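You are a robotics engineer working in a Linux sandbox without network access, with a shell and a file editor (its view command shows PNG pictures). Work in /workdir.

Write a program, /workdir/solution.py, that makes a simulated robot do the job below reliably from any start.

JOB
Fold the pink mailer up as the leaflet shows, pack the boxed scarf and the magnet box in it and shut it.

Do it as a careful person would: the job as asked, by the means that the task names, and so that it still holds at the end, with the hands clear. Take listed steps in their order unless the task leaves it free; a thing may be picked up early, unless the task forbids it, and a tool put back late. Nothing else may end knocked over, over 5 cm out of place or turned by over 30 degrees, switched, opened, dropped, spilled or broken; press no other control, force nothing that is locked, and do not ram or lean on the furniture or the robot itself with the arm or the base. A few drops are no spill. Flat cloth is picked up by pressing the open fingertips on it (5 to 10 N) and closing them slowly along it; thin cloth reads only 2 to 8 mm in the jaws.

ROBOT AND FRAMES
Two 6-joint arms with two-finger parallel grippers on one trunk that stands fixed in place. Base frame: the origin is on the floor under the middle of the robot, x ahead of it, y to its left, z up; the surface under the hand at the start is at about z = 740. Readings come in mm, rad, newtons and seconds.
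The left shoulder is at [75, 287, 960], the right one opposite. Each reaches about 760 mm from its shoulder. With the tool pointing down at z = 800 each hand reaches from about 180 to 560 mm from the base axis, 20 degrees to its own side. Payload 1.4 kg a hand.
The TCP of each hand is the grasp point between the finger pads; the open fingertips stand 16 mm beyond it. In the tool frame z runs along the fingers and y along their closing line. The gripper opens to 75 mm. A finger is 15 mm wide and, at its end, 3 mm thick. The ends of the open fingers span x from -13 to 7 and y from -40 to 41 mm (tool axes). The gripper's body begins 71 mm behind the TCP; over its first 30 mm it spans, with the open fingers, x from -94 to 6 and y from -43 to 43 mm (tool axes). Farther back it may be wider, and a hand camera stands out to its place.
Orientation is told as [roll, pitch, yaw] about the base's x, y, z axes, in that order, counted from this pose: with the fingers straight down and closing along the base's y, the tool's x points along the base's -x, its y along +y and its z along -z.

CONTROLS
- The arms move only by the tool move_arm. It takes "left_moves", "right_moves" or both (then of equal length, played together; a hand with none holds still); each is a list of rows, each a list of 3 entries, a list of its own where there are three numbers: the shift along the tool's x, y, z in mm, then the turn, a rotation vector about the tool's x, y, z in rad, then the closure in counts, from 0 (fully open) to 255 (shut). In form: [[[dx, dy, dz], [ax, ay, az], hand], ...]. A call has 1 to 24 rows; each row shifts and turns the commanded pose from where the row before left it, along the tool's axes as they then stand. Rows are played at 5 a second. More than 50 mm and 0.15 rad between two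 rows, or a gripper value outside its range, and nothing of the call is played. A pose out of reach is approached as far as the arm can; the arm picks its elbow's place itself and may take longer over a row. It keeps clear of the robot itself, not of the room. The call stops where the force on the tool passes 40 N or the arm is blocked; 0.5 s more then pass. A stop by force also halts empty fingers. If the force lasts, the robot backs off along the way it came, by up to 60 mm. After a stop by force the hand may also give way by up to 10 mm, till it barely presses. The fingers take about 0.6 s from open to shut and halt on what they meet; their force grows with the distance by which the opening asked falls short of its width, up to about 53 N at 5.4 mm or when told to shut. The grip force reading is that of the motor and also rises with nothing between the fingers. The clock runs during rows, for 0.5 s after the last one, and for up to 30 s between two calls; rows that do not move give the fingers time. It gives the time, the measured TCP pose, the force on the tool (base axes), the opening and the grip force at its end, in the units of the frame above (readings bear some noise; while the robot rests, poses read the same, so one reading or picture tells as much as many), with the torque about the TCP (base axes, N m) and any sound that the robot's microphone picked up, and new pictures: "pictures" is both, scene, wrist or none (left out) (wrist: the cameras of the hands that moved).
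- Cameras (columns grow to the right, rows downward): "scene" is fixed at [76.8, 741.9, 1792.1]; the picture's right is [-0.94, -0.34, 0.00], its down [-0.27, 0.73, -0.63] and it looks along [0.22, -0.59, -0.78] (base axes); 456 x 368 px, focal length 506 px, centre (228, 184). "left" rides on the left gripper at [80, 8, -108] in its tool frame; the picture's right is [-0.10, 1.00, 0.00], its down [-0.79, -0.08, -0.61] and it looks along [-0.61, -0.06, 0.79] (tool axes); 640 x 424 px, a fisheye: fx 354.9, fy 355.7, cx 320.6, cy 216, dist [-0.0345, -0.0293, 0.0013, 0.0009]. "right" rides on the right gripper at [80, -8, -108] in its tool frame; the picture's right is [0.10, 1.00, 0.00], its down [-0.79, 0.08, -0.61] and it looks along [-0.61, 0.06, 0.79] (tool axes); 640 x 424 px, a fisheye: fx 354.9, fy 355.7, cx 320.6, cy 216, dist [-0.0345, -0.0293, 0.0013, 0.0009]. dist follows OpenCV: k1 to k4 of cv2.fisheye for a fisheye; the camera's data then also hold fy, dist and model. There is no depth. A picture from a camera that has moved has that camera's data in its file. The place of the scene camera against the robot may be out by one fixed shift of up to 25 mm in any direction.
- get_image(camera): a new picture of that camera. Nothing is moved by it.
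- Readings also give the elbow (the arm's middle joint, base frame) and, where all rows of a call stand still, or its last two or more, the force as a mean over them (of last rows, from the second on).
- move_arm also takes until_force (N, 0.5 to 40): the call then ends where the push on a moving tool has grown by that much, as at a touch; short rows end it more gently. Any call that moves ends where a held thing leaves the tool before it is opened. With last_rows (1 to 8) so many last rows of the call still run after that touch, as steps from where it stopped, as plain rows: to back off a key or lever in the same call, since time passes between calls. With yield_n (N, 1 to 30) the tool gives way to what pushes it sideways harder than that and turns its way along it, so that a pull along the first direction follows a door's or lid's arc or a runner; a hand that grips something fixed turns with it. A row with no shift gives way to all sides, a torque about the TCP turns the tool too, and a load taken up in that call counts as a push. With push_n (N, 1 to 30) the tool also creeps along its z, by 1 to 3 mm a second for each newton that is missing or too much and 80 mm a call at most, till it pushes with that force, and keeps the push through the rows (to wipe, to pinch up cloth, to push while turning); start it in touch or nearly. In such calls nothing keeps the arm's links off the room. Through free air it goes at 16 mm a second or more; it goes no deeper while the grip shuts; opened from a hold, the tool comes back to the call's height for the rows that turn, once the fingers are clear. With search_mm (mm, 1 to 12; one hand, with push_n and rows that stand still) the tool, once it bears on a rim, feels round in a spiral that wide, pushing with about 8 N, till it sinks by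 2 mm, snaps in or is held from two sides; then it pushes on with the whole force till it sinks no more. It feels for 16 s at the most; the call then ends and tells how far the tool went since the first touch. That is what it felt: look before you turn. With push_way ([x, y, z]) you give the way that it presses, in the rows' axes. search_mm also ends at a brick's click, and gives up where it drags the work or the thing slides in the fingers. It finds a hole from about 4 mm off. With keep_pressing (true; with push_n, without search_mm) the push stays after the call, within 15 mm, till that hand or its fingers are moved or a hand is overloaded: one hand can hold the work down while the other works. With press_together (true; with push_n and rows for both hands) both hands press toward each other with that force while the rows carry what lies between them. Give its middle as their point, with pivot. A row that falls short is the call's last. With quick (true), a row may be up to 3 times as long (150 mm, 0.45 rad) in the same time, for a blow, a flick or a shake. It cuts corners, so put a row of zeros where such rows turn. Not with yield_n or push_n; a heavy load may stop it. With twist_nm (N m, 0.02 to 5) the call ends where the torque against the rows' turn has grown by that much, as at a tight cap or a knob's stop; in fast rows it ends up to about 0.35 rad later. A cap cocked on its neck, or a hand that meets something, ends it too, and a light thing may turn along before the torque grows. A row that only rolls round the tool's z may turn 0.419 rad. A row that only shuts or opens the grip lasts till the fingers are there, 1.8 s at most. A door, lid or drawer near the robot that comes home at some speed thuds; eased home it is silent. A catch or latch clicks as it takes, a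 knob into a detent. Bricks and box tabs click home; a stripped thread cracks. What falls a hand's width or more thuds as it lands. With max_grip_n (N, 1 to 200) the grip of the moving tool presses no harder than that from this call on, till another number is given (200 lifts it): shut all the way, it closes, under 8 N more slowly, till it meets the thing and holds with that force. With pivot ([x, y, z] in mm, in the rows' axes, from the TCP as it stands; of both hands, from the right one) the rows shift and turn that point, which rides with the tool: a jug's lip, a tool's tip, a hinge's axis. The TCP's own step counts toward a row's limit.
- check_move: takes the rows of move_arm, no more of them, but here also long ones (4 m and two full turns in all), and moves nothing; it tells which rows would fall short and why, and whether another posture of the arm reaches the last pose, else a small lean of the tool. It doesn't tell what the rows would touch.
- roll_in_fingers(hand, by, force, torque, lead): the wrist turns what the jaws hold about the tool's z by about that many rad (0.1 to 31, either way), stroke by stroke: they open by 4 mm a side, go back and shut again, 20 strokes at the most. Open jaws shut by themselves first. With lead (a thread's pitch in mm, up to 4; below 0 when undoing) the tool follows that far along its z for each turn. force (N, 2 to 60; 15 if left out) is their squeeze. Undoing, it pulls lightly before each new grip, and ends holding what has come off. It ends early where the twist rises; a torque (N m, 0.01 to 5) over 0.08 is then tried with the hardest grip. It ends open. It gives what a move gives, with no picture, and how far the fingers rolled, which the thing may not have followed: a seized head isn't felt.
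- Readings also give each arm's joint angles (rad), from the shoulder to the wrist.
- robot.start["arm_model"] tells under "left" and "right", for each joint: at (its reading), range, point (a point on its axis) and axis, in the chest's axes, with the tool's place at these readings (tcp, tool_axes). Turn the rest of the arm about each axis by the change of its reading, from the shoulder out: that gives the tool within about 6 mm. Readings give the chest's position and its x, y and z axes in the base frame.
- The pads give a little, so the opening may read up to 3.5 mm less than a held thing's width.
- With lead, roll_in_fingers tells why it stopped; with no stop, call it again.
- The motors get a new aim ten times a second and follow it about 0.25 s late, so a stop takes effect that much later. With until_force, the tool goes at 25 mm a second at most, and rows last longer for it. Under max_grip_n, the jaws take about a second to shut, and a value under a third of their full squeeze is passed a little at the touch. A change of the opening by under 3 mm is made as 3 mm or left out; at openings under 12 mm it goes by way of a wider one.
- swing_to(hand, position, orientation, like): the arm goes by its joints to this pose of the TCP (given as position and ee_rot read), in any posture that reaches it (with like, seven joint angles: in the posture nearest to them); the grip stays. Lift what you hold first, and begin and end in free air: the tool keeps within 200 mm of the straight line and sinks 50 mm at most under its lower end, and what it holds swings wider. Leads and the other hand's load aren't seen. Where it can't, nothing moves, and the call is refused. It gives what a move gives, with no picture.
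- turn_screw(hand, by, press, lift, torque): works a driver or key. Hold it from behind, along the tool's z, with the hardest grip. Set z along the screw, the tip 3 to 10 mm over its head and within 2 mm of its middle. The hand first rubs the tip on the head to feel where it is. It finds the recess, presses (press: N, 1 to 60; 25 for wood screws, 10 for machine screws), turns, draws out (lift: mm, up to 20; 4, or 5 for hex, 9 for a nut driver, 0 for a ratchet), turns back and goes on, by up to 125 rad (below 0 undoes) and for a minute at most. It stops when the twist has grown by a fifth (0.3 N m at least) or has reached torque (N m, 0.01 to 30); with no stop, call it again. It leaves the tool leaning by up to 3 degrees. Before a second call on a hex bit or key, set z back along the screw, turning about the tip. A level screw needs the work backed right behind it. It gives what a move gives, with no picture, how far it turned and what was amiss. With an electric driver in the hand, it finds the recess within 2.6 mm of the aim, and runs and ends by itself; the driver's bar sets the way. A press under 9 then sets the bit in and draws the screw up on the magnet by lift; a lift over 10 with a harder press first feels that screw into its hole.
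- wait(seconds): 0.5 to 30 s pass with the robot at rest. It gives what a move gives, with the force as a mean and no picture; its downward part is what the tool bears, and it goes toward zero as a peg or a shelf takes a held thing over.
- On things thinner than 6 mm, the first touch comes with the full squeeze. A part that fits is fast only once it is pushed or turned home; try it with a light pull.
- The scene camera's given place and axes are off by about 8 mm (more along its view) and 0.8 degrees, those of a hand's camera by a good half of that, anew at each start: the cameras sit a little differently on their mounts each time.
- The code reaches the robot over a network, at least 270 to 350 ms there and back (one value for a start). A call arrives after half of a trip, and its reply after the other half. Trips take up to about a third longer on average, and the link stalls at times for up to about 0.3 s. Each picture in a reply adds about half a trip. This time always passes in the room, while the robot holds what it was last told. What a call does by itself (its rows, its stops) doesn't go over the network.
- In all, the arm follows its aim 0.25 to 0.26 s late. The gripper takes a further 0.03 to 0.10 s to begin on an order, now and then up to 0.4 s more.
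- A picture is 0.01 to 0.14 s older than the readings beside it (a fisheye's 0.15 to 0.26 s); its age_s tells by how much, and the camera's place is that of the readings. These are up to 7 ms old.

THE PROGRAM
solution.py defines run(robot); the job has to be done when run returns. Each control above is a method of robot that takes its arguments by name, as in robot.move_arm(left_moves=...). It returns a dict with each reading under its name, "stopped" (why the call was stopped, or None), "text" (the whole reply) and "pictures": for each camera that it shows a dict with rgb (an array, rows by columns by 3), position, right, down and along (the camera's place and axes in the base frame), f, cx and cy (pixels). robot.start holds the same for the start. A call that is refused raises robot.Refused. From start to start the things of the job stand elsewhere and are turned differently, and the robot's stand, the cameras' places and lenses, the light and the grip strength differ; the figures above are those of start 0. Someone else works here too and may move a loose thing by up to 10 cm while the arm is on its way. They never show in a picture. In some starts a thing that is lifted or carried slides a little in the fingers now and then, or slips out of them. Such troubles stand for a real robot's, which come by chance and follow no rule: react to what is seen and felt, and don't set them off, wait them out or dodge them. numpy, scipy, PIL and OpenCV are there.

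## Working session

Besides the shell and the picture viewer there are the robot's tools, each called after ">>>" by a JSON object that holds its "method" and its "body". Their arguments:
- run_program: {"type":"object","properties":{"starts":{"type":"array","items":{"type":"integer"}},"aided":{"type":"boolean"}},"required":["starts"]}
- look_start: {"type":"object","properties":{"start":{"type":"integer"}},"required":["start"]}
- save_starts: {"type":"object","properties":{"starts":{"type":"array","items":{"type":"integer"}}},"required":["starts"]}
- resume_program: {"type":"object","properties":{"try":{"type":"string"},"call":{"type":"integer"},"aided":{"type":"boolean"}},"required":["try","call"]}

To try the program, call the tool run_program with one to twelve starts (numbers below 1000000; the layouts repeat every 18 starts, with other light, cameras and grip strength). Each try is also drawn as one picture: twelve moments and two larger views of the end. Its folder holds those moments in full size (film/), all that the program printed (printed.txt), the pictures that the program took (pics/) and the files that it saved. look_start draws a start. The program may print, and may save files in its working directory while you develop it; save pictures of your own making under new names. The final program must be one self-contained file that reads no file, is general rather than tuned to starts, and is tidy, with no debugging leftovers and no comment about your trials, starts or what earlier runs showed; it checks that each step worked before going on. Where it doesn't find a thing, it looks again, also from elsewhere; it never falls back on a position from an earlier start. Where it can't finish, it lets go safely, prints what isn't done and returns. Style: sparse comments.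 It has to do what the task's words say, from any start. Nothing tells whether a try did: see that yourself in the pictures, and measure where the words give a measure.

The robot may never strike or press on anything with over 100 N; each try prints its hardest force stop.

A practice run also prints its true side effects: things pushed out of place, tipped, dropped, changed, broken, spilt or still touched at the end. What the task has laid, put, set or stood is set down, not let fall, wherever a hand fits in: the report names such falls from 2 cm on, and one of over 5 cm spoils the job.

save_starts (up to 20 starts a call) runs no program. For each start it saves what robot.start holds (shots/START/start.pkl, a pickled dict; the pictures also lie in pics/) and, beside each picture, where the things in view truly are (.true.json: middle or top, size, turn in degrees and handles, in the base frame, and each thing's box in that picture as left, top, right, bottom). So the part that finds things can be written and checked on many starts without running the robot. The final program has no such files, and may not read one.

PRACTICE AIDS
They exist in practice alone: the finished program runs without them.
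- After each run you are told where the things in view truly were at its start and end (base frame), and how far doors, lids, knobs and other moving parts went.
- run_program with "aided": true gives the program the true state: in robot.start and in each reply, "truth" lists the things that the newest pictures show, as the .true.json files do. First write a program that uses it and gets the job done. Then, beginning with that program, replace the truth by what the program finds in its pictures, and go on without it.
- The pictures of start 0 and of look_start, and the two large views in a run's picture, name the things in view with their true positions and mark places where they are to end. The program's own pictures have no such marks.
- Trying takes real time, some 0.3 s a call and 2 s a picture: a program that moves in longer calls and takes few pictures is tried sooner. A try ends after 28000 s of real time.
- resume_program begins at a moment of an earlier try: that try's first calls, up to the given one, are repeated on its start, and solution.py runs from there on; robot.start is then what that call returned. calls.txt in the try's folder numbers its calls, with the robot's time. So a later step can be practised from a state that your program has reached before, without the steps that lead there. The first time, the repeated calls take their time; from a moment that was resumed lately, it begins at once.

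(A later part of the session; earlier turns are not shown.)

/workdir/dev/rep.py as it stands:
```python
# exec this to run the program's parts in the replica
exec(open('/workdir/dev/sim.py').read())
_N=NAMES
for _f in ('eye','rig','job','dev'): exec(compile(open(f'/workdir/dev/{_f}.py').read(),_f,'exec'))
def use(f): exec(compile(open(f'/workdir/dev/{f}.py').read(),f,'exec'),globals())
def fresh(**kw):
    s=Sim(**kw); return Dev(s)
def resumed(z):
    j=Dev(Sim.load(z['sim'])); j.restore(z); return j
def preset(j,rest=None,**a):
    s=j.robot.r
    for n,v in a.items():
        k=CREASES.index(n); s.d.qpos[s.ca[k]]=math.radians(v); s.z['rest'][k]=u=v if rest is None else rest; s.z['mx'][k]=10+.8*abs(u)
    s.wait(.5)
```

```bash
cd /workdir && cat dev/dev.py dev/x9.py dev/var.py dev/flt.sh mk.sh
```

```text
# ---- development only: truth, logs, resume, replica
import pickle, sys, glob, traceback, os
np.set_printoptions(precision=1, suppress=True, linewidth=170)
TN = {'front wall': 'front', 'back wall': 'back', 'lid': 'lid', 'tuck flap': 'tuck'}
for _a, _b in (('left', 'L'), ('right', 'R')):
    TN.update({_a + ' ' + k: v + _b for k, v in (('front ear', 'fear'), ('back ear', 'bear'), ('outer wall', 'outer'), ('wall top', 'top'), ('inner wall', 'inner'), ('lid wing', 'wing'))})
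IDS = {(385, 270): 0, (508, 365): 1, (441, 331): 2, (455, 356): 3, (388, 288): 4, (502, 302): 5, (438, 378): 6, (431, 229): 7, (367, 272): 8, (460, 415): 9, (496, 217): 10, (449, 257): 11, (518, 343): 12, (505, 341): 13, (527, 293): 14, (498, 335): 15, (524, 275): 16, (457, 341): 17}
def start_id(robot):
    for t in robot.start.get('truth', []):
        if t['name'] == 'boxed scarf': return IDS.get((int(t['centre'][0]), int(t['centre'][1])))
def brief(a): return ' '.join(f'{k}{v:.0f}' for k, v in a.items() if abs(v) > 1.5)
def overlay(view, camera, angles, k=2):
    im = cv2.resize(view.rgb[..., ::-1], None, fx=k, fy=k, interpolation=cv2.INTER_CUBIC); S = Sight(view)
    i, local, _, _, pink = S.outline(camera, angles); at = S.place(camera, angles, i, local)[2]
    for p, c in zip((at + .5) * k - .5, pink): cv2.circle(im, (int(p[0] * 16), int(p[1] * 16)), 20, (255, 0, 0) if c else (0, 120, 255), -1, cv2.LINE_AA, 4)
    return im
class Tap:
    def __init__(s, robot): s.r = robot; s.start = robot.start; s.n = 0; s.Refused = robot.Refused; s.truth = {}; s.things = {}; s.eat(robot.start)
    def eat(s, r):
        if 'sim' in r: s.truth = dict(r['sim']['ang']); s.sim = r['sim']
        for t in r.get('truth', []):
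            if 'now' in t: s.truth[TN[t['name'][12:]]] = t['now']
            else: s.things[t['name']] = t
    def __getattr__(s, name):
        f = getattr(s.r, name)
        if not callable(f): return f
        def call(**kw):
            r = f(**kw); s.n += 1; s.eat(r)
            for l in r['text'].split('\n'):
                if l and not l.startswith(('clock', 'left_', 'right_', 'chest', 'left joints', 'right joints', 'stops so far')) and name != 'get_image': print('   !', s.n, l[:200])
            return r
        return call
class Dev(Job):
    AIDED = True
    def __init__(s, robot):
        s.replica = 'sim' in robot.start
        super().__init__(Tap(robot)); s.shots = []; s.states = []; s.id = start_id(robot); s.done = None; s.rng = np.random.default_rng(1)
        if not s.replica and robot.start['clock'] > 0:
            for f in sorted(glob.glob('/workdir/runs/*/states.pkl'))[::-1]:
                hit = [z for z in pickle.load(open(f, 'rb')) if abs(z['clock'] - robot.start['clock']) < .11 and np.allclose(z['pos'], robot.start['left_position'] + robot.start['right_position'], atol=.6)]
                if hit: s.restore(hit[-1]); print('resumed', f, s.done); break
            else: raise SystemExit('no state')
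    def state(s, name):
        return dict(done=name, n=s.robot.n, id=s.id, truth=dict(s.robot.truth), things=s.robot.things, clock=s.last['clock'], pos=s.last['left_position'] + s.last['right_position'],
                    rig=pickle.dumps({k: v for k, v in s.__dict__.items() if k in s.KEEP}), arms=pickle.dumps([{k: v for k, v in a.__dict__.items() if k != 'rig'} for a in s.arms]))
    KEEP = ('bias', 'drift', 'mailer', 'angles', 'heard', 'spread', 'first')
    def restore(s, z):
        s.__dict__.update(pickle.loads(z['rig'])); s.done, s.robot.n, s.id = z['done'], z['n'], z['id']; s.robot.truth = {**z['truth'], **s.robot.truth}; s.robot.things = {**z['things'], **s.robot.things}
        for a, d in zip(s.arms, pickle.loads(z['arms'])): a.__dict__.update(d)
    def mark(s, name):
        s.last = s.robot.wait(seconds=.5); z = s.state(name); print(f'=== {name} call {s.robot.n} t {s.last["clock"]:.0f}', brief(s.robot.truth or s.angles))
        if s.replica:
            z['sim'] = s.robot.r.dump(); print('   hits', ' '.join(f'{k}={v[0]:.0f}@{v[1]}' for k, v in s.robot.r.hits.items())); s.robot.r.hits.clear(); z['frame'] = len(s.robot.r.film or []); print('   frame', z['frame'])
        s.states.append(z)
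    def save(s):
        if not s.replica: pickle.dump(s.states, open('states.pkl', 'wb')); pickle.dump(s.shots, open('shots.pkl', 'wb'))
    def true_mailer(s):
        if s.replica: M = s.robot.sim['M']; return frame(rz(math.degrees(math.atan2(M[1, 0], M[0, 0]))), [*M[:2, 3], 740])
        if 'pink mailer' not in s.robot.things: return s.mailer
        t = s.robot.things['pink mailer']; return frame(rz(t['yaw'] + 90), [*t['centre'][:2], 740])
    def where(s):
        if s.replica: M = s.robot.sim['M']; return f'M {M[:2,3].round()} {math.degrees(math.atan2(M[1,0],M[0,0])):.0f} tilt {math.degrees(math.acos(min(1,M[2,2]))):.0f}'
        t = s.robot.things.get('pink mailer'); return f"M {t['centre'][:2]} {t['yaw']+90:.0f} tilt {t['tilt']}" if t else ''
    def note(s, arm, text='', pic=True):
        if pic and not s.replica:
            r = s.robot.get_image(camera=arm.name); s.shots.append(dict(n=s.robot.n, arm=arm.name, pic=r['pictures'][arm.name], camera=inv(s.mailer) @ arm.in_base() @ arm.lens, lens=arm.lens, truth=dict(s.robot.truth), note=text, things=dict(s.robot.things)))
        print(f' {s.robot.n}' + (f' f{len(s.robot.r.film)}' if s.replica else ''), f'{arm.name[0]} {text} tip', arm.tip(), 'o', arm.opening, 'g', s.last.get(arm.name + '_grip_force'), 'F', s.last[arm.name + '_contact_force'], brief(s.robot.truth), s.where())
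    def true_item(s, name):
        if s.replica: M = s.robot.sim['items'][name]; return frame(rz(math.degrees(math.atan2(M[1, 0], M[0, 0]))), M[:3, 3]), math.degrees(math.acos(min(1, M[2, 2])))
        t = s.robot.things.get(name, dict(yaw=0, centre=(0, 0, 0), tilt=0)); return frame(rz(t['yaw']), t['centre']), t['tilt']
    def find(s, arm, name, around, reach):
        if s.replica:
            s.last = s.robot.wait(seconds=.5); sim = s.robot.sim; V = arm.in_base() @ inv(sim['hand'][arm.name]) @ sim['items'][name]
            U = frame(rz(math.degrees(math.atan2(V[1, 0], V[0, 0]))), V[:3, 3] + UP * ITEMS[name][2] / 2)
            if np.linalg.norm(U[:2, 3] - around[:2]) > reach: U = None
        else:
            pic = s.robot.get_image(camera=arm.name)['pictures'][arm.name]; view = View(pic); camera = arm.in_base() @ arm.lens
            U, q = spot(view, camera, gripper_mask(view, arm.lens, arm.opening), ITEMS[name], around, reach)
            s.shots.append(dict(n=s.robot.n, arm=arm.name, pic=pic, base=camera, lens=arm.lens, opening=arm.opening, item=name, around=around, reach=reach, U=U, q=q, things=dict(s.robot.things), truth=dict(s.robot.truth), camera=inv(s.mailer) @ camera))
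            print(f'    q {q:.2f}', end='')
            if q < .42: U = None
        T, tilt = s.true_item(name); yaw = lambda U: round(math.degrees(math.atan2(U[1, 0], U[0, 0])) % 180)
        print(f' {s.robot.n} {arm.name[0]} find {name}', *(() if U is None else (U[:3, 3], yaw(U))), 'true', T[:3, 3], yaw(T), 'tilt', round(tilt), 'in box', apply(inv(s.true_mailer()), T[:3, 3]))
        return U
    def lies_inside(s, arm, name, top):
        if s.replica: return np.linalg.norm(apply(inv(s.true_mailer()), s.true_item(name)[0][:3, 3])[:2]) < 30
        s.note(arm, 'inside ' + name); return super().lies_inside(arm, name, top)
    def survey(s):
        if s.replica:
            s.mailer = s.true_mailer(); s.go({a: [pose((-30, 110, 110), 10, 15, 180)] for a in s.arms}, still=1)
            for a in s.arms: s.look(a)
        else: super().survey()
    def calibrate(s):
        print('survey', s.mailer[:2, 3], round(math.degrees(math.asin(s.mailer[1, 0]))), s.where()); super().calibrate()
    def picture(s, arm):
        r = s.robot.get_image(camera=arm.name); s.pic = r['pictures'][arm.name]
        s.fresh = {TN[t['name'][12:]]: t['now'] for t in r.get('truth', []) if 'now' in t}
        return View(s.pic)
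    def look(s, arm, *mishaps):
        before = arm.tip(); text = ''
        if s.replica:
            s.last = s.robot.wait(seconds=.5); sim = s.robot.sim; s.angles.update(sim['ang']); found = True
            U = inv(s.true_mailer()) @ sim['hand'][arm.name] @ frame(rm(s.rng.normal(size=3) * .003), s.rng.normal(size=3) * .5); s.fuse(arm, U)
        else:
            z = dict(arm=arm.name, camera=inv(s.mailer) @ arm.in_base() @ arm.lens, lens=arm.lens, prior=dict(s.angles), spread=dict(s.spread), drift=s.drift, mishaps=mishaps, opening=arm.opening, by=[f.name for f in traceback.extract_stack()[-4:-1]], mailer=s.mailer, base=arm.in_base() @ arm.lens)
            found = super().look(arm, *mishaps); r = s.fit
            z.update(n=s.robot.n, pic=s.pic, truth=dict(s.robot.truth), fresh=s.fresh, things=dict(s.robot.things), fit=r, found=found); s.shots.append(z)
            text = f"{r['hits'].sum():.0f}/{r['shown'].sum():.0f}" + ('' if found else ' NOTFOUND')
            bad = {k: v for k, v in s.fresh.items() if abs(v - s.angles[k]) > 5}
            if bad: text += ' WRONG ' + ' '.join(f'{k}{s.angles[k]:.0f}/{v:.0f}' for k, v in bad.items())
            if s.AIDED and s.fresh and s.done in s.LATE and (not found or any(abs(v - s.angles[k]) > 12 for k, v in bad.items())):
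                s.angles.update(s.fresh); text += ' FALLBACK'
        print(f' {s.robot.n} {arm.name[0]} look', text, 'tip', arm.tip(), 'moved', arm.tip() - before, brief(s.robot.truth or s.angles), s.where(), '' if s.replica else f'est {s.mailer[:2, 3].round()} {math.degrees(math.asin(s.mailer[1, 0])):.0f}')
        return found
    LATE = ('s_pack', 's_centre', 's_wings', 's_crease', 's_tuck', 's_in')
def harness(robot, body, cls=Dev):
    keep = sys.stdout; sys.stdout = open('out.txt', 'w', buffering=1); job = None
    try: job = cls(robot); body(job)
    except BaseException: traceback.print_exc(file=sys.stdout, limit=-4); print(traceback.format_exc()[-300:], file=keep)
    finally:
        if job: job.save()
        sys.stdout.close(); sys.stdout = keep

def s_survey(j): j.survey(); j.square(nearer_only=True); j.first = int(j.mailer[1, 3] > 5)
def s_back(j): j.back_wall(j.arms[j.first])
def s_front(j):
    j.front_wall(j.arms[j.first])
    if j.replica: preset(j, 83, front=88); preset(j, 84, back=74)
def s_ears1(j): w = j.arms[j.first]; j.hold_floor(w.other); j.fold_ears(w); j.park(w); j.unhold(w.other)
def s_ears2(j): w = j.arms[j.first].other; j.hold_floor(w.other); j.fold_ears(w, 84)
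def s_side1(j): j.roll_side(j.arms[j.first].other)
def s_side2(j): w = j.arms[j.first]; j.unhold(w); j.roll_side(w)
def s_seat(j):
    w = j.arms[j.first]; j.lean_lid(w); j.leave_wall(w.other)
    for a in (w, w.other): j.inspect(a); j.park(a)
def s_pack(j): j.pack('boxed scarf', CARD); j.pack('magnet box', CARD + 18)
def s_centre(j): j.centre()
def s_wings(j): j.fold_wings()
def s_crease(j): j.crease_wings()
def s_tuck(j): j.fold_tuck(j.left)
def s_in(j): j.tuck_in(j.left)
def s_shut(j): j.shut_lid(j.left)
STEPS = [s_survey, s_back, s_front, s_ears1, s_ears2, s_side1, s_side2, s_seat, s_pack, s_centre, s_wings, s_crease, s_tuck, s_in, s_shut]
def body(j, until=None):
    names = [f.__name__ for f in STEPS]
    for f in STEPS[names.index(j.done) + 1 if j.done else 0:]:
        f(j); j.mark(f.__name__)
        if f.__name__ == until: break
def run(robot): harness(robot, body)
# python dev/var.py script from until tags [override ...]: replica runs, two at a time; the last override's states are kept with SAVE=1
import sys,io,contextlib,os,re
os.environ['OMP_NUM_THREADS']=os.environ['OPENBLAS_NUM_THREADS']='1'
exec(open('/workdir/dev/rep.py').read()); use(sys.argv[1])
CASES=dict(a=dict(at=(381,-130),mu=(.8,.45),mp=1.3,seed=0),b=dict(at=(481,20),mu=(.8,.45),mp=1.3,seed=1),c=dict(at=(331,-80),mu=(1.1,.45),mp=1.0,seed=2),d=dict(at=(381,70),mu=(.9,.35),mp=1.15,seed=3),
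  e=dict(at=(431,-30),mu=(1.,.55),mp=1.4,seed=4),f=dict(at=(431,20),mu=(.8,.4),mp=1.1,seed=5),g=dict(at=(481,-80),mu=(1.,.45),mp=1.2,seed=6),h=dict(at=(431,-130),mu=(.9,.5),mp=1.2,seed=7))
frm,until,tags=sys.argv[2:5]; overs=sys.argv[5:] or ['']
def one(t):
    tag,over=t; buf=io.StringIO()
    with contextlib.redirect_stdout(buf):
        exec(over,globals()); np.set_printoptions(precision=1, suppress=True, linewidth=170)
        j=fresh(**CASES[tag]) if frm=='-' else resumed(pickle.load(open(f'/workdir/tmp/st_{tag}_{frm}.pkl','rb')))
        if 'PRE' in globals(): PRE(j)
        try: body(j,until)
        except Trouble as e: print('=== TROUBLE',e,[f.name for f in traceback.extract_tb(e.__traceback__)][3:],brief(j.robot.truth)); print('   hits',' '.join(f'{k}={v[0]:.0f}@{v[1]}' for k, v in j.robot.r.hits.items()))
        except Exception: print('=== '+traceback.format_exc(limit=-3))
    if over==overs[-1]:
        if os.environ.get('SAVE','1')=='1':
            for z in j.states: pickle.dump(z,open(f'/workdir/tmp/st_{tag}_{z["done"]}.pkl','wb'))
        pickle.dump((j.robot.r.dump(),j.robot.r.film),open(f'/workdir/tmp/film_{tag}.pkl','wb'))
    open(f'/workdir/tmp/{tag}.txt','w').write(buf.getvalue())
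    keep=os.environ.get('SHOW','===|hits|!')
    return '\n'.join(tag+' '+l[:int(os.environ.get('W',230))] for l in buf.getvalue().split('\n') if re.search(keep,l) and l.strip()!='hits')
import multiprocessing as mp
with mp.get_context('fork').Pool(2,maxtasksperchild=1) as P:
    jobs=[(t,o) for o in overs for t in tags]
    for (t,o),r in zip(jobs,P.imap(one,jobs,1)):
        if t==tags[0] and o: print('##',o[:150])
        print(r,flush=True)
sed 's/wing[LR]-[0-9]*//; s/[fb]ear[LR][7-9][0-9] //g; s/[lr]_f0:floor=[0-9@]* //g; s/[lr]_f0:\(table\|[fb]ear.\|inner.\|outer.\)=[0-9@]* *//g; s/[^ ]*=[0-4]@[0-9]* *//g; s/ tilt 0//; s/outer\(.\)90 top.90 inner.90/LATCH\1/g' | grep -v -e '! [0-9]* heard' -e 'ears1 call' -e survey -e 'hits *$' -e 's_front'
cd /workdir/dev; cat kin.py cam.py model.py eye.py rig.py job.py dev.py $1.py > ../solution.py
```

```bash
cd /workdir && sed -n 262,312p dev/job.py; grep -n "^ROLL" -A5 tmp/job_036.py; grep -n "def roll_side" -A32 tmp/job_036.py
```

```text
        self.hold(arm.other, 14, 52, 5, 25, 76, short=58)
        for _ in range(6):
            if self.angles['front'] < 22:
                self.scoop_ear(arm, -1, lifting)
                self.turn(arm, lifting, 0, 60, 96, 65)
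                self.let_go(arm, -1, 40, 15)
            else:
                start = max(self.angles['front'], 50)
                arm.go(pose((-90, 170, 110), 10, 35, 150))
                self.pinch_ear(arm, over(start))
                if self.turn(arm, over, start, 120, 157):
                    self.robot.wait(seconds=10)
                self.turn(arm, over, 157, 97)
                arm.other.expect(fear=(-20, 10))
                self.let_go(arm, -1, 89, -10)
            if self.angles['front'] > 72:
                self.park(arm)
                self.unhold(arm.other)
                return self.square(slack=24)
        raise Trouble('the front wall would not stay up')

    def hold_floor(self, arm):
        self.hold(arm, -14, 51, 9, 23, 91)

    def sweep_ear(self, arm, end, last):
        def at(angle):
            lean = along([(0, self.angles[WALL[end]]), (40, 86), (100, 86), (160, 78)], angle)[0]
            return pose(ear_point(end, lean, angle, 19, 32, 4.5), *along(SWEEP[end], angle))
        first = min(arm.angle(EAR[end]), 20) - 30
        wide = shifted(at(first), (end * 8, 42, 8))
        arm.go(pose((end * 25, 190, 110), 5, 28, 240), shifted(wide, (0, 20, 55)), wide, opening=0, still=2)
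        self.look(arm)
        arm.settle(shifted(at(first), (end * 6, 26, 0)), tries=1, near=3)
        arm.go(*[at(t) for t in span(first, last, 10)], step=12, still=1)
        if last > 150:
            arm.settle(at(last), near=2.5)
            self.robot.wait(seconds=4)
        self.note(arm, 'swept')
        arm.go(*[at(a) for a in span(last, 60, 14)[1:]])
        arm.go(shifted(at(60), (0, 45, 30)), shifted(at(60), (-10 * end, 65, 75)))
        arm.expect(**{EAR[end]: (55, 28), WALL[end]: (80, 7)})

    def nudge(self, arm, end):
        """Push a wall upright from outside, the back one by the lid's wing."""
        def at(angle):
            if end < 0:
                return pose(ear_point(-1, angle, 0, 42, -12, 4.5), 22, 25, 245)
            F = fold({**self.angles, 'back': angle, 'wingL': arm.angle('wing')})
            return pose(apply(F['wingL'], [176, 113, -3]), -3, 42, 95)
        first = self.angles['back'] - 10 if end > 0 else self.angles['front'] - 22
        arm.go(pose((0, 200, 140), 5, 30, 170), shifted(at(first), (0, 55, 35)), at(first), opening=0, still=1)
49:ROLL = [(-13, 199, 7, 27, 38, 0), (-13, 192, 20, 27, 38, 0), (-13, 181, 41, 27, 38, 0), (-13, 163, 63, 27, 38, 14),
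50-        (-13, 141, 79, 27, 36, 40), (-13, 119, 89, 27, 34, 64), (-8, 96, 94, 32, 32, 64), (2, 76, 91, 39, 32, 64),
51-        (12, 62, 83, 45, 32, 64), (16, 53, 71, 48, 30, 64), (16, 50, 57, 47, 24, 62), (16, 53, 44, 46, 16, 54),
52-        (16, 59, 32, 45, 12, 42), (16, 62, 23, 45, 6, 36), (16, 66, 19, 45, 0, 30), (16, 71, 19, 45, 0, 22),
53-        (16, 75, 20, 45, 0, 17), (16, 79, 20, 45, 0, 13)]
54-ITEMS = {'boxed scarf': (120, 54, 18), 'magnet box': (72, 46, 16)}
295:    def roll_side(self, arm):
296-        for preload in (21, 25, 21, 29):
297-            self.pry(arm, -6, 214.7, SIDE_LIFT, 22, preload, opening=56)
298-            if 2 * arm.angle('outer') + arm.angle('top') + arm.angle('inner') > 6:
299-                break
300-        else:
301-            raise Trouble('a side would not lift off the table')
302-        arm.go(astride(-13, 238, 60, 27, 25), astride(-13, 232, 16, 27, 38), opening=0, still=2)
303-        self.look(arm)
304-        arm.settle(astride(-13, 224, 7, 27, 38), 1)
305-        for rows, step in ((ROLL[:4], 10), (ROLL[4:5], 10), (ROLL[5:8], 10), (ROLL[8:15], 10), (ROLL[15:], 2)):
306-            arm.go(*[astride(*row) for row in rows], opening=[row[-1] for row in rows], step=step, still=1)
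307-            self.note(arm, 'roll', len(rows) < 5 and step > 5)
308-        self.latch(arm)
309-
310-    def latch(self, arm):
311-        """With the palm on the ridge, squeeze the tabs over their slots, then ease the fingers and press them home."""
312-        self.heard = ''
313-        arm.press(8, rows=6)
314-        self.note(arm, f'landed {math.degrees(math.asin(arm.pose()[0,2])):.1f}', False)
315-        for force in (16, 19, 22, 22):
316-            arm.press(force - 4, rows=4)
317-            arm.set_grip(0, rows=5, max_grip_n=28)
318-            self.note(arm, 'pinched', False)
319-            arm.press(force, rows=3)
320-            arm.grip = closure(12.5)
321-            arm.press(force, rows=6)
322-            self.note(arm, f'eased {force} {math.degrees(math.asin(arm.pose()[0,2])):.1f}', False)
323-            if self.heard.count('click') > 1:
324-                break
325-        else:
326-            raise Trouble('a side did not latch')
327-        arm.grip = closure(12.5)
```

```bash
cd /workdir && cat dev/eye.py
```

```text
NAMES = list(PANELS)
SLOTS = [vec((17.6 * a, 79.3 * b, 1), (38.9 * a, 79.3 * b, 1), (38.9 * a, 83.5 * b, 1), (17.6 * a, 83.5 * b, 1))
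         for a in (1, -1) for b in (1, -1)]


def rim_samples(pitch=4.5):
    """Rows of panel, x, y, outward normal, and the panel across a crease (-1 at a cut edge, -2 at a slot)."""
    rows = []
    loops = [(name, vec(*PANELS[name][3]), 1) for name in NAMES] + [('floor', slot, -1) for slot in SLOTS]
    for name, loop, sense in loops:
        ends = np.roll(loop, -1, 0)
        turn = sense * np.sign((loop[:, 0] * ends[:, 1] - loop[:, 1] * ends[:, 0]).sum())
        near = [n for n in NAMES if name == PANELS[n][0] or n == PANELS[name][0]]
        for a, b in zip(loop, ends):
            d = b[:2] - a[:2]
            out, count = unit([d[1], -d[0]]) * turn, max(1, round(np.linalg.norm(d) / pitch))
            for k in range(count):
                p = a[:2] + d * (k + .5) / count
                across = [NAMES.index(n) for n in near if not a[2] and
                          cv2.pointPolygonTest(np.float32(PANELS[n][3])[:, :2].copy(), tuple(p + out), False) > 0]
                rows.append([NAMES.index(name), *p, *out, across[0] if across else -1 if sense > 0 else -2])
    return np.array(rows)


def half_planes():
    out = np.tile(vec(0, 0, -1), (len(NAMES), 12, 1))
    for k, name in enumerate(NAMES):
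        hull = cv2.convexHull(np.float32(PANELS[name][3])[:, :2].copy())[:, 0].astype(float)
        for i, (a, b) in enumerate(zip(hull, np.roll(hull, -1, 0))):
            n = unit([b[1] - a[1], a[0] - b[0]])
            out[k, i] = *n, -n @ a
    return out


def lineage(name):
    return [] if name == 'floor' else [name] + lineage(PANELS[name][0])


RIM, BOUNDS = rim_samples(), half_planes()
OWNER, ACROSS = RIM[:, 0].astype(int), RIM[:, 5].astype(int)
MOVES = np.array([[c in lineage(n) for c in CREASES] for n in NAMES])


def crossings(eye, points, F):
    """For each panel, how far beyond each point (mm) the sight line meets it; nan where it misses."""
    e = np.einsum('kji,kj->ki', F[:, :3, :3], eye - F[:, :3, 3]) - [0, 0, CARD / 2]
    far = np.linalg.norm(points - eye, axis=1)
    d = ((points - eye) / far[:, None]) @ F[:, :3, :3]
    t = -e[:, None, 2] / (d[..., 2] + 1e-9)
    at = e[:, None, :2] + d[..., :2] * t[..., None]
    inside = (at @ BOUNDS[:, :, :2].transpose(0, 2, 1) + BOUNDS[:, None, :, 2]).max(-1) < 0
    return np.where(inside & (t > 0), t - far, np.nan)


def strip(img, at, normal, steps):
    P = (at[:, None] + normal[:, None] * steps[:, None]).astype('float32')
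    return cv2.remap(img, P[..., 0], P[..., 1], cv2.INTER_LINEAR)


class Sight:
    """Fits the camera's place and the crease angles to the mailer's edges in one picture."""

    def __init__(self, view):
        self.view = view
        rgb = cv2.GaussianBlur(view.rgb.astype('float32'), (0, 0), .7)
        dark = cv2.morphologyEx((view.rgb.max(-1) < 80).astype('uint8'), cv2.MORPH_OPEN, np.ones((7, 7)))
        dark = cv2.dilate(dark, np.ones((7, 7)))
        dark[:3], dark[-3:], dark[:, :3], dark[:, -3:] = 1, 1, 1, 1
        self.layers = np.dstack([rgb[..., 0] - rgb[..., 1], rgb[..., 1], 1 - dark]).astype('float32')

    def outline(self, camera, angles):
        """The rim samples that should show as edges, their places and what lies behind them."""
        F = np.array(list(fold(dict(zip(CREASES, angles))).values()))
        eye, R = camera[:3, 3], F[OWNER, :3, :3]
        height = np.einsum('ki,ki->k', F[:, :3, 2], eye - F[:, :3, 3]) - CARD / 2
        local = np.c_[RIM[:, 1:3], CARD * (height[OWNER] > 0)]
        P = np.einsum('nij,nj->ni', R, local) + F[OWNER, :3, 3]
        out = np.einsum('nij,nj->ni', R[:, :, :2], RIM[:, 3:5])
        along = np.cross(out, R[:, :, 2])
        ray = P - eye
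        far = np.linalg.norm(ray, axis=1)
        side = np.cross(along, ray)
        side *= (np.sign((side * out).sum(1)) / np.linalg.norm(side, axis=1))[:, None]
        keep = (ACROSS < 0) | (height[OWNER] * height[ACROSS] < 0)
        keep &= (abs(height[OWNER]) > .1 * far) & (ray @ camera[:3, 2] > .3 * far)
        i = np.flatnonzero(keep)
        inner = crossings(eye, P[i] - .8 * out[i], F)
        inner[OWNER[i], np.arange(len(i))] = np.nan
        i = i[~(inner < 1).any(0)]
        beyond = crossings(eye, P[i] + 2.5 * side[i], F)
        clear = ~(beyond < -3).any(0)
        bare = np.isnan(beyond).all(0) | (ACROSS[i] == -2)
        faced = (ACROSS[i] == -1) & ((ray[i] * out[i]).sum(1) < -.35 * far[i])
        i, bare, faced = i[clear], bare[clear], faced[clear]
        return i, local[i], along[i], side[i], bare | faced

    def place(self, camera, angles, i, local):
        F = np.array(list(fold(dict(zip(CREASES, angles))).values()))
        P = np.einsum('nij,nj->ni', F[OWNER[i], :3, :3], local) + F[OWNER[i], :3, 3]
        return F, P, self.view.project(apply(inv(camera), P))

    def match(self, camera, angles, reach):
        i, local, along, side, pink = self.outline(camera, angles)
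        _, P, at = self.place(camera, angles, i, local)
        t, s = (self.view.project(apply(inv(camera), P + d)) - at for d in (along, side))
        n = np.c_[-t[:, 1], t[:, 0]] / (np.linalg.norm(t, axis=1)[:, None] + 1e-9)
        n *= np.sign((n * s).sum(1))[:, None]
        steps = np.arange(-reach - 1, reach + 1.01, .5)
        g = strip(self.layers, at, n, steps)
        drop = g[:, :-4] - g[:, 4:]
        edge = np.where(pink[:, None], drop[..., 0] / 14, np.hypot(drop[..., 0], drop[..., 1]) / 9)
        edge *= (g[:, 2:-2, 2] > .9) & (g[:, :-4, 0] > 12)
        k = np.clip((np.sqrt(np.maximum(edge, 0)) * (1 - .4 * (steps[2:-2] / reach) ** 2)).argmax(1), 1, edge.shape[1] - 2)
        lo, mid, hi = (edge[np.arange(len(i)), k + d] for d in (-1, 0, 1))
        off = steps[2:-2][k] + .5 * np.clip((hi - lo) / (2 * (2 * mid - hi - lo) + 1e-6), -.5, .5)
        shown = g[:, len(steps) // 2, 2] > .9
        return i, local, n, at + n * off[:, None], off, (mid > 1) * np.where(pink, 1, .5), shown * np.where(pink, 1, .5)

    def fit(self, camera, angles, loose, spread, reaches, guess=None):
        """loose: how far the camera may be out (mm); spread: how far each angle may be from its guess (degrees)."""
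        first, guess = camera, angles if guess is None else guess
        sigma = np.r_[[loose * .004] * 3, [loose] * 3, spread]
        for reach in reaches:
            i, local, n, found, _, weight, _ = self.match(camera, angles, reach)
            for _ in range(3):
                F, P, at = self.place(camera, angles, i, local)
                r = ((at - found) * n).sum(1)
                grad = np.stack([((self.view.project(apply(inv(camera), P + d)) - at) * n).sum(1)
                                 for d in np.eye(3) * .1], 1) * 10
                axes = np.array([F[k + 1, :3, :3] @ [*PANELS[c][2], 0] for k, c in enumerate(CREASES)])
                hinges = np.array([apply(F[k + 1], [*PANELS[c][1], CARD / 2]) for k, c in enumerate(CREASES)])
                bend = np.cross(P, grad) @ axes.T - grad @ np.cross(axes, hinges).T
                J = np.c_[-np.cross(P - camera[:3, 3], grad), -grad, np.radians(bend) * MOVES[OWNER[i]]]
                w = weight / (1 + (r / (reach / 5)) ** 2) / (reach / 2) ** 2
                error = np.r_[rv(camera[:3, :3] @ first[:3, :3].T), camera[:3, 3] - first[:3, 3], angles - guess]
                H = J.T @ (J * w[:, None]) + np.diag(sigma ** -2)
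                x = np.linalg.solve(H, -J.T @ (r * w) - error / sigma ** 2)
                camera, angles = frame(rm(x[:3]) @ camera[:3, :3], camera[:3, 3] + x[3:6]), angles + x[6:]
        i, _, _, _, off, weight, shown = self.match(camera, angles, 3)
        hits = weight * (abs(off) < 1.3)
        return dict(camera=camera, angles=angles, doubt=np.sqrt(np.diag(np.linalg.inv(H)))[6:],
                    hits=np.bincount(OWNER[i], hits, len(NAMES)), shown=np.bincount(OWNER[i], shown, len(NAMES)))

    def score(self, camera, angles, near=2.5):
        *_, off, weight, shown = self.match(camera, angles, 5)
        return 1.6 * weight @ (1 - (off / near) ** 2 / 2).clip(0) - .6 * shown.sum()

    def read(self, camera, guess, loose, spread):
        """Fit the mailer, trying each uncertain crease over its whole range."""
        fit = self.fit(camera, guess, loose, spread.clip(0, 8), (30, 20, 12, 8, 5))
        camera, angles = fit['camera'], fit['angles']
        for k in np.flatnonzero(spread > 5):
            trials = np.tile(angles, (1 + round(spread[k] * 1.6), 1))
            trials[1:, k] = guess[k] + spread[k] * np.linspace(-2.4, 2.4, len(trials) - 1)
            angles = max(trials, key=lambda a: self.score(camera, a) - ((a[k] - guess[k]) / spread[k]) ** 2)
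        fit = self.fit(camera, angles, loose, spread, (8, 5, 3, 3), guess)
        return {**fit, 'score': self.score(fit['camera'], fit['angles'], 1.5)}


def nominal_lens(s):
    along = unit([-.6088, -.0596 * s, .7911])
    right = unit([-.0975 * s, .9952, 0])
    right = unit(right - along * (right @ along))
    return frame(np.c_[right, np.cross(along, right), along], [80, 7.8 * s + 1, -107.5])


def finger_outline(opening):
    corners = vec((9.1, 21.6, -58), (9.1, 21.4, -52), (9.1, 6, -15.2), (9.1, 1.44, 10.75), (9.1, -.9, 10.75),
                  (-2.9, -.9, 10.75), (-32.8, .15, -25))
    rows = []
    for s in (1, -1):
        V = (corners + [0, opening / 2, 0]) * [1, s, 1]
        for a, b, n in zip(V, V[1:], (3, 14, 10, 1, 4, 14) if opening > 30 else (3, 14, 10, 1)):
            rows += [np.r_[a + (b - a) * (k + 1) / (n + 1), unit(b - a) * s] for k in range(n)]
    return np.array(rows)


def find_lens(s, shots):
    """The camera's place on the gripper, from the fingers' outline in (picture, opening) pairs."""
    base = nominal_lens(s)

    def lens(x):
        return frame(rm(x[:3] * .002) @ base[:3, :3], base[:3, 3] + x[3:])

    def shown(view, rows, x):
        at = view.project(apply(inv(lens(x)), rows[:, :3]))
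        t = view.project(apply(inv(lens(x)), rows[:, :3] + rows[:, 3:])) - at
        n = np.c_[-t[:, 1], t[:, 0]] / np.linalg.norm(t, axis=1)[:, None]
        return at + n * .55, n

    def misfit(x, matches):
        return np.concatenate([((shown(view, rows, x)[0] - found) * n).sum(1) * good
                               for view, rows, found, n, good in matches] + [x * .25])

    x = np.zeros(6)
    for reach in (26, 14, 8, 5, 3):
        matches, steps = [], np.arange(-reach, reach + .01, .25)
        for view, opening in shots:
            rows = finger_outline(opening)
            at, n = shown(view, rows, x)
            g = strip(cv2.GaussianBlur(view.rgb.astype('float32'), (0, 0), .7), at, n, steps)
            rise = g[:, 6:] - g[:, :-6]
            edge = np.linalg.norm(rise, axis=-1) * (rise.sum(-1) > 0)
            matches.append((view, rows, at + n * steps[3:-3][edge.argmax(1)][:, None], n, edge.max(1) > 20))
        x = least_squares(misfit, x, loss='soft_l1', f_scale=reach / 8, args=(matches,)).x
    return lens(x)


def gripper_mask(view, lens, opening):
    """1 where the hand's own fingers and body fill its camera's picture."""
    finger = vec((9.5, -1, 13), (9.5, 2, 13), (-4, -1, 13), (-4, 2, 13), (9.5, -1, -20), (9.5, 7, -20), (-38, -1, -20),
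                 (-38, 7, -20), (9.5, -1, -58), (9.5, 22, -52), (-97, -1, -50), (-97, 22, -50))
    body = vec(*[(x, y, z) for x in (-95, 8) for y in (-47, 47) for z in (-62, -85)])
    mask = np.zeros(view.rgb.shape[:2], 'uint8')
    for V in [body] + [(half + [0, opening / 2, 0]) * [1, s, 1] for s in (1, -1) for half in (finger[:8], finger[4:])]:
        at = view.project(apply(inv(lens), (V[:, None] + V).reshape(-1, 3) / 2))
        cv2.fillConvexPoly(mask, cv2.convexHull(at.round().astype('int32')), 1)
    return cv2.dilate(mask, np.ones((5, 5)))


def is_pink(rgb):
    r, g, b = np.moveaxis(np.asarray(rgb, 'float32'), -1, 0)
    return (r - g > np.minimum(.12 * g + 3, 11 + (255 - r) / 2)) & (r > 70) & (b > .86 * g) & (r > b)


def spot(view, camera, hidden, size, around, reach):
    """The place of a box's top face within reach of a point at its height, and how well its four edges show."""
    layers = np.dstack([cv2.GaussianBlur(view.rgb.astype('float32'), (0, 0), .8), 1 - hidden]).astype('float32')
    to_camera, pitch = inv(camera), 2.0

    def sample(P):
        at = view.project(apply(to_camera, P)).astype('float32')
        return cv2.remap(layers, at[..., 0], at[..., 1], cv2.INTER_LINEAR)

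    def step(inside, outside):
        rise = ((inside - outside)[..., :3] / (inside[..., :3] + 30)).max(-1)
        known = np.minimum(inside[..., 3], outside[..., 3]) > .9
        return np.float32(known * (np.clip(rise / .08, 0, 1) - is_pink(inside[..., :3]) - .5))

    half = [round(s / 2 / pitch) for s in size[:2]]
    n = int(reach / pitch) + half[0]
    grid, best = np.mgrid[-n:n + 1, -n:n + 1, :1][..., 0].transpose(1, 2, 0) * pitch, (-9,)
    for yaw in range(0, 180, 6):
        P = grid @ rz(yaw).T + around
        plan, sides = sample(P), []
        for axis in (0, 1):
            window = (2 * half[1] - 2, 1) if axis == 0 else (1, 2 * half[0] - 2)
            for s in (1, -1):
                edge = step(np.roll(plan, 2 * s, axis), np.roll(plan, -2 * s, axis))
                sides.append(np.roll(cv2.blur(edge, window), -s * half[axis], axis))
        score = cv2.blur(np.mean(sides, 0) + np.min(sides, 0), (3, 3)) - 9 * (np.linalg.norm(grid, axis=-1) > reach)
        k = np.unravel_index(score.argmax(), score.shape)
        best = max(best, (score[k], yaw, *P[k]))
    t = np.linspace(-.9, .9, 14)
    rim = np.array([np.r_[a * size[0] / 2, b * size[1] / 2, 0, normal] for s in (1, -1) for u in t
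                    for a, b, normal in ((s, u, (s, 0, 0)), (u, s, (0, s, 0)))])

    def place(x):
        return frame(rz(x[0]), x[1:])

    def profile(x, steps):
        return sample(apply(place(x), rim[:, None, :3] + rim[:, None, 3:] * steps[:, None]))

    def misfit(x, found, weight):
        d = (found - camera[:3, 3]) @ place(x)[:3, :3]
        eye = apply(inv(place(x)), camera[:3, 3])
        off = ((eye - d * eye[2] / d[:, 2:] - rim[:, :3]) * rim[:, 3:]).sum(1)
        return np.r_[off * weight, (x[3] - around[2]) / 4]

    x = vec(*best[1:])
    for width in (7, 4, 3):
        steps = np.arange(-width - 1, width + 1.1, .5)
        g = profile(x, steps)
        rise = ((g[:, :-4] - g[:, 4:])[..., :3] / (g[:, :-4, :3] + 30)).max(-1)
        rise *= np.minimum(g[:, :-4, 3], g[:, 4:, 3]) > .9
        found = apply(place(x), rim[:, :3] + rim[:, 3:] * steps[2:-2][rise.argmax(1), None])
        x = least_squares(misfit, x, loss='cauchy', f_scale=width / 4, args=(found, rise.max(1) > .03)).x
    sides = step(*profile(x, vec(-2.5, 2.5)).transpose(1, 0, 2)).reshape(2, -1, 2).mean(1)
    return place(x), sides.mean() + sides.min()


def silhouette(angles):
    """Points round each panel of the mailer at these crease angles."""
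    F = fold(angles)
    loops = [np.array(PANELS[n][3])[:, :2] for n in NAMES]
    loops = [np.c_[np.stack([a, (a + np.roll(a, -1, 0)) / 2], 1).reshape(-1, 2), np.full(2 * len(a), CARD / 2)] for a in loops]
    return np.vstack([apply(F[n], a) for n, a in zip(NAMES, loops)]), np.cumsum([len(a) for a in loops])[:-1]


class Shade:
    """Compares the mailer's silhouette with the pink in a picture, taken from this place in the mailer's frame."""

    def __init__(self, view, camera, hidden=0):
        self.view, self.camera, self.shrink = view, camera, 2 if view.dist is None else 4
        pink, dark = is_pink(view.rgb), view.rgb.max(-1) < 75
        vote = np.float32((1 - hidden) * np.where(pink, 1, np.where(dark, 0, -1)))
        self.vote = cv2.resize(vote, None, fx=1 / self.shrink, fy=1 / self.shrink, interpolation=cv2.INTER_AREA)
        self.total = float(self.vote.clip(0).sum()) + 200

    def share(self, move, shape):
        at = (self.view.project(apply(inv(self.camera) @ move, shape[0])) + .5) / self.shrink - .5
        mask = np.zeros(self.vote.shape, 'uint8')
        for loop in np.split((at.clip(-999, 999) * 8).astype('int32'), shape[1]):
            cv2.fillPoly(mask, [loop], 1, shift=3)
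        return float(self.vote[mask > 0].sum()) / self.total


def seek(shades, angles, reach, turns):
    """The move of the mailer on the table that suits these pictures best, and the share of their pink it explains."""
    shape = silhouette(angles)

    def move(x):
        return frame(rz(x[2]), [x[0], x[1], 0])

    def score(x):
        return np.mean([shade.share(move(x), shape) for shade in shades])

    def climb(x):
        for size in (12, 12, 12, 6, 6, 6, 3, 3, 3, 1.5, 1.5):
            x = max(x + size * np.r_[np.zeros((1, 3)), np.diag([1, 1, .4]), -np.diag([1, 1, .4])], key=score)
        return x

    shifts = np.linspace(-reach, reach, 1 + 2 * round(reach / 30))
    coarse = sorted((vec(x, y, turn) for x in shifts for y in shifts for turn in turns), key=score)
    x = max(map(climb, coarse[-4:]), key=score)
    return move(x), score(x)


def perceive(view, hidden, camera, guess, loose, spread):
    """The best reading of a picture: from the expected place or, if that suits badly, from the silhouette's."""
    sight = Sight(view)
    fit = sight.read(camera, guess, loose, spread)
    if loose > 10 or fit['hits'].sum() < .7 * fit['shown'].sum():
        move, _ = seek([Shade(view, camera, hidden)], dict(zip(CREASES, guess)), 60, (-24, -12, 0, 12, 24))
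        other = sight.read(inv(move) @ camera, guess, 8, spread)
        if other['score'] > fit['score'] + 4 + np.linalg.norm(move[:2, 3]) / loose:
            return other
    return fit
```

```bash
cd /workdir && cat dev/model.py dev/rep.py dev/film.py tmp/con.py tmp/cl.sh tmp/lg.sh; sed -n '/s_ears2/,$p' tmp/b.txt | cut -c1-250 | head -60
```

```text
# The mailer's die line in its own frame: origin under the middle of the floor panel, x toward the lid.
CARD = 2.7
TABLE = 740.0
WALL_X, WALL_Y, WALL_H, TOP_W, INNER_H = 54.0, 88.0, 61.3, 7.0, 58.4
EAR_Y, WING_Y, LID_L, TUCK_L = 85.3, 77.5, 104.4, 54.3


def die_line():
    """name: (parent, point on the crease, crease axis, outline); a third number 1 starts a cut edge."""
    notch = [(-114.3 + 10.5 * math.sin(a), -10.5 * math.cos(a), 1) for a in np.linspace(0, math.pi, 7)]
    corner = [(259, 71.6, 1), (266.5, 67.3, 1), (272, 61, 1), (274, 55, 1)]
    panels = {
        'floor': (None, (0, 0), (1, 0), [(-54, -88, 0), (54, -88, 0), (54, 88, 0), (-54, 88, 0)]),
        'front': ('floor', (-54, 0), (0, 1),
                  [(-54, -85.3, 0), (-54, 85.3, 0), (-114.3, 85.3, 1)] + notch[::-1] + [(-114.3, -85.3, 0)]),
        'back': ('floor', (54, 0), (0, -1), [(54, -85.3, 0), (115.3, -85.3, 0), (115.3, 85.3, 0), (54, 85.3, 0)]),
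        'lid': ('back', (115.3, 0), (0, -1), [(115.3, -77.5, 0), (219.7, -77.5, 0), (219.7, 77.5, 0), (115.3, 77.5, 0)]),
        'tuck': ('lid', (219.7, 0), (0, -1),
                 [(219.7, -72.3, 1)] + [(x, -y, c) for x, y, c in corner] + corner[::-1] + [(219.7, 72.3, 0)])}
    half = {
        'fear': ('front', 85.3, [(-57, 85.3, 1), (-57, 130.5, 1), (-61, 134.5, 1), (-96.5, 134.5, 1), (-110.8, 110, 1),
                                 (-112.5, 85.3, 0)]),
        'bear': ('back', 85.3, [(57, 85.3, 1), (57, 130.5, 1), (61, 134.5, 1), (97.2, 134.5, 1), (111.3, 110, 1),
                                (112.8, 85.3, 0)]),
        'outer': ('floor', 88, [(-55.3, 88, 1), (-55.3, 149.3, 0), (55.3, 149.3, 1), (55.3, 88, 0)]),
        'top': ('outer', 149.3, [(-51.4, 149.3, 1), (-51.1, 156.3, 0), (51.1, 156.3, 1), (51.4, 149.3, 0)]),
        'inner': ('top', 156.3, [(-51.1, 156.3, 1), (-48.3, 214.7, 1), (-39, 214.7, 0), (-17, 214.7, 1), (17, 214.7, 0),
                                 (39, 214.7, 1), (48.3, 214.7, 1), (51.1, 156.3, 0)]),
        'wing': ('lid', 77.5, [(117.3, 77.5, 0), (119.7, 88.3, 1), (125.2, 98.6, 1), (136, 110.5, 1), (149.4, 121, 1),
                               (161.8, 128.7, 1), (194.5, 128.7, 1), (212.6, 77.5, 0)])}
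    for s in (1, -1):
        for name, (parent, y, outline) in half.items():
            panels[part(name, s)] = (part(parent, s) if parent in half else parent, (0, s * y), (s, 0),
                                     [(a, s * b, c) for a, b, c in outline])
    return panels


def part(name, s):
    return name + ('L' if s > 0 else 'R')


PANELS = die_line()
CREASES = [n for n in PANELS if n != 'floor']


def fold(angles):
    """Each panel's move from the flat blank to these crease angles (degrees)."""
    out = {'floor': np.eye(4)}
    for name in CREASES:
        parent, at, axis, _ = PANELS[name]
        R, p = rm(vec(*axis, 0) * math.radians(angles.get(name, 0))), vec(*at, CARD / 2)
        out[name] = out[parent] @ frame(R, p - R @ p)
    return out
# exec this to run the program's parts in the replica
exec(open('/workdir/dev/sim.py').read())
_N=NAMES
for _f in ('eye','rig','job','dev'): exec(compile(open(f'/workdir/dev/{_f}.py').read(),_f,'exec'))
def use(f): exec(compile(open(f'/workdir/dev/{f}.py').read(),f,'exec'),globals())
def fresh(**kw):
    s=Sim(**kw); return Dev(s)
def resumed(z):
    j=Dev(Sim.load(z['sim'])); j.restore(z); return j
def preset(j,rest=None,**a):
    s=j.robot.r
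    for n,v in a.items():
        k=CREASES.index(n); s.d.qpos[s.ca[k]]=math.radians(v); s.z['rest'][k]=u=v if rest is None else rest; s.z['mx'][k]=10+.8*abs(u)
    s.wait(.5)
# python dev/film.py tag frames views [span] [at]
import sys
exec(open('/workdir/dev/sim.py').read())
b,film=pickle.load(open(f'/workdir/tmp/film_{sys.argv[1]}.pkl','rb')); s=Sim.load(b); s.film=film
fr=[min(i,len(film)-1) for i in eval(sys.argv[2])]
s.sheet(fr,eval(sys.argv[3]),span=float(sys.argv[4]) if len(sys.argv)>4 else 420,at=eval(sys.argv[5]) if len(sys.argv)>5 else (0,0,70),size=280,cols=5)
import sys
exec(open('/workdir/dev/sim.py').read())
b,film=pickle.load(open(f'/workdir/tmp/film_{sys.argv[1]}.pkl','rb')); s=Sim.load(b)
np.set_printoptions(precision=1,suppress=True)
for i in eval(sys.argv[2]):
    s.d.qpos[:]=film[i][0]; mujoco.mj_forward(s.m,s.d); M=s.body('floor'); seen=set()
    print(i,' '.join(f'{k}{v:.0f}' for k,v in s.angles().items()))
    for c in s.d.contact:
        k=(s.m.geom(c.geom1).name,s.m.geom(c.geom2).name)
        if k not in seen and 'table' not in k: seen.add(k); print('   ',k,apply(inv(M),c.pos*1e3),round(c.dist*1e3,2))
sed 's/wing[LR]-*[0-9]* //g; s/[fb]ear[LR][7-9][0-9] //g; s/ tilt 0//; s/\.0\b//g' | cut -c1-${1:-170}
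d=$(ls -d runs/0* | tail -1); grep -E "$1" $d/out.txt | sed 's/front[0-9]* //; s/back[0-9]* //' | sh tmp/cl.sh 200
=== s_ears2 call 230 t 374 front91 back92 lid3 fearL92 bearL89 fearR89 bearR92 wingR-32
   hits r_f0:floor=27@972 l_f0:fearL=5@972 l_w2:wingL=23@964 l_f0:bearL=4@1117 l_f1:bearL=5@1092 l_f0:front=8@1172 l_f0:wingL=1@1223 r_w2:tuck=0@1222
   frame 1247
 232 l look  tip [  4.5 186.5 120.9] moved [-0.5  1.1  0.8] front91 back92 lid3 fearL92 bearL89 fearR89 bearR92 wingR-32 M [411.  24.] -0 tilt 0 
 234 l look  tip [  7.8 196.4  29.6] moved [-0.5 -0.8 -0.3] front91 back92 lid3 fearL92 bearL89 fearR89 bearR92 wingR-32 M [411.  24.] -0 tilt 0 
 239 f1275 l down tip [ -1.  196.1   6.9] o 55.8 g 0.76718135497606 F [6.9, -0.4, 6.7] front91 back92 lid3 fearL92 bearL89 fearR89 bearR92 wingR-32 M [411.  24.] -0 tilt 0
 240 f1281 l preloaded tip [ -0.8 187.3   4.4] o 56.3 g 3.786251909933412 F [-9.5, 11.7, 7.9] front91 back91 lid3 fearL92 bearL89 fearR89 bearR92 wingR-32 M [411.  24.] -0 tilt 0
 241 f1305 l pried tip [ -0.4 148.1  81.2] o 56.0 g 1.2796943131766056 F [-1.7, 4.5, -4.4] front91 back91 lid3 fearL92 bearL89 outerL15 topL33 innerL19 fearR89 bearR92 wingR-32 M [411.  24.] -0 tilt 0
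 243 l look  tip [  2.  207.8  89.2] moved [ 1.1  1.6 -0.3] front91 back91 lid3 fearL92 bearL89 outerL4 topL11 innerL4 fearR89 bearR92 wingR-32 M [411.  24.] -0 tilt 0 
 245 l look  tip [-15.4 233.6  16.6] moved [-0.6 -1.5 -0.1] front91 back91 lid3 fearL92 bearL89 outerL4 topL11 innerL4 fearR89 bearR92 wingR-32 M [411.  24.] -0 tilt 0 
 248 f1334 l roll tip [-11.7 170.3  56.2] o 14.0 g 0.9217991901955145 F [4.4, 4.0, -5.0] front91 back91 lid3 fearL92 bearL89 outerL24 topL28 innerL14 fearR88 bearR92 wingR-32 M [411.  24.] -0 tilt 0
 249 l look  tip [-11.6 170.1  56.6] moved [ 0.1 -0.2  0.4] front90 back91 lid3 fearL92 bearL89 outerL24 topL28 innerL14 fearR88 bearR92 wingR-32 M [411.  24.] -0 tilt 0 
 250 f1356 l roll tip [24.1 57.5 32.1] o 30.3 g 2.894194596270438 F [-5.5, 0.7, 8.5] front89 back88 lid3 fearL90 bearL90 outerL89 topL105 innerL68 fearR86 bearR90 wingR-32 M [425. -10.] -8 tilt 0
 251 f1361 l roll tip [22.3 58.2 31.1] o 13.7 g 7.092917933109419 F [3.7, -13.7, 2.9] front89 back88 lid3 fearL90 bearL90 outerL89 topL104 innerL71 fearR86 bearR90 wingR-32 M [424.  -1.] -7 tilt 0
 252 f1367 l landed 47.7 tip [22.  59.  30.9] o 13.6 g 6.47614885468991 F [1.0, -10.2, 11.7] front89 back88 lid3 fearL90 bearL90 outerL89 topL104 innerL70 fearR86 bearR90 wingR-32 M [424.  -1.] -7 tilt 0
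 254 f1376 l pinched tip [21.9 60.2 30.5] o 12.3 g 28.958188472205123 F [-1.2, -9.6, 17.1] front89 back88 lid4 fearL90 bearL90 outerL89 topL104 innerL72 fearR86 bearR90 wingR-32 M [424.   0.] -7 tilt 0
 256 f1385 l eased 16 49.8 tip [21.2 61.  27.7] o 13.7 g 10.073691217077425 F [-3.3, -8.0, 24.1] front89 back88 lid4 fearL90 bearL90 outerL89 topL104 innerL70 fearR86 bearR90 wingR-32 M [424.   2.] -7 tilt 0
 258 f1394 l pinched tip [21.2 61.7 27.3] o 12.5 g 28.943653749547423 F [-7.1, -6.6, 20.9] front89 back88 lid4 fearL90 bearL90 outerL89 topL104 innerL72 fearR86 bearR90 wingR-32 M [424.   2.] -7 tilt 0
 260 f1403 l eased 19 50.8 tip [21.2 61.7 25.9] o 13.9 g 12.244060223977328 F [-3.7, -7.8, 27.2] front88 back88 lid4 fearL90 bearL90 outerL89 topL104 innerL70 fearR86 bearR90 wingR-32 M [424.   3.] -7 tilt 0
 262 f1412 l pinched tip [21.3 62.1 25.4] o 13.2 g 28.963223264187405 F [-6.8, -7.2, 24.0] front87 back88 lid4 fearL90 bearL90 outerL89 topL104 innerL71 fearR86 bearR90 wingR-32 M [424.   3.] -7 tilt 0
 264 f1421 l eased 22 51.6 tip [21.3 62.5 25.4] o 14.0 g 14.00098778566209 F [0.5, -7.9, 20.0] front86 back88 lid4 fearL90 bearL90 outerL88 topL104 innerL70 fearR86 bearR90 wingR-32 M [424.   3.] -6 tilt 0
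 266 f1430 l pinched tip [21.4 63.1 24.4] o 12.9 g 28.967592569010222 F [-7.9, -6.4, 22.9] front86 back88 lid4 fearL90 bearL90 outerL89 topL104 innerL71 fearR86 bearR90 wingR-32 M [424.   4.] -6 tilt 0
 268 f1439 l eased 22 51.5 tip [21.2 63.6 24.1] o 13.9 g 13.010478144194252 F [1.2, -7.3, 21.9] front85 back88 lid4 fearL90 bearL90 outerL88 topL104 innerL71 fearR86 bearR90 wingR-32 M [424.   5.] -6 tilt 0
=== TROUBLE a side did not latch ['roll_side', 'latch'] front85 back88 lid4 fearL90 bearL90 outerL88 topL104 innerL71 fearR86 bearR90 wingR-32
   hits r_f0:floor=32@1341 l_f0:table=10@1271 l_f0:innerL=30@1349 l_f1:innerL=3@1327 r_f2:innerL=11@1350 GAP fing-1_2-fing1_2=29@1353 GAP rail-fing1_2=14@1358 l_f2:outerL=5@1359 GAP rail-fing-1_2=14@1361 l_f0:outerL=24@1412 l_f2:front=26@1415
```

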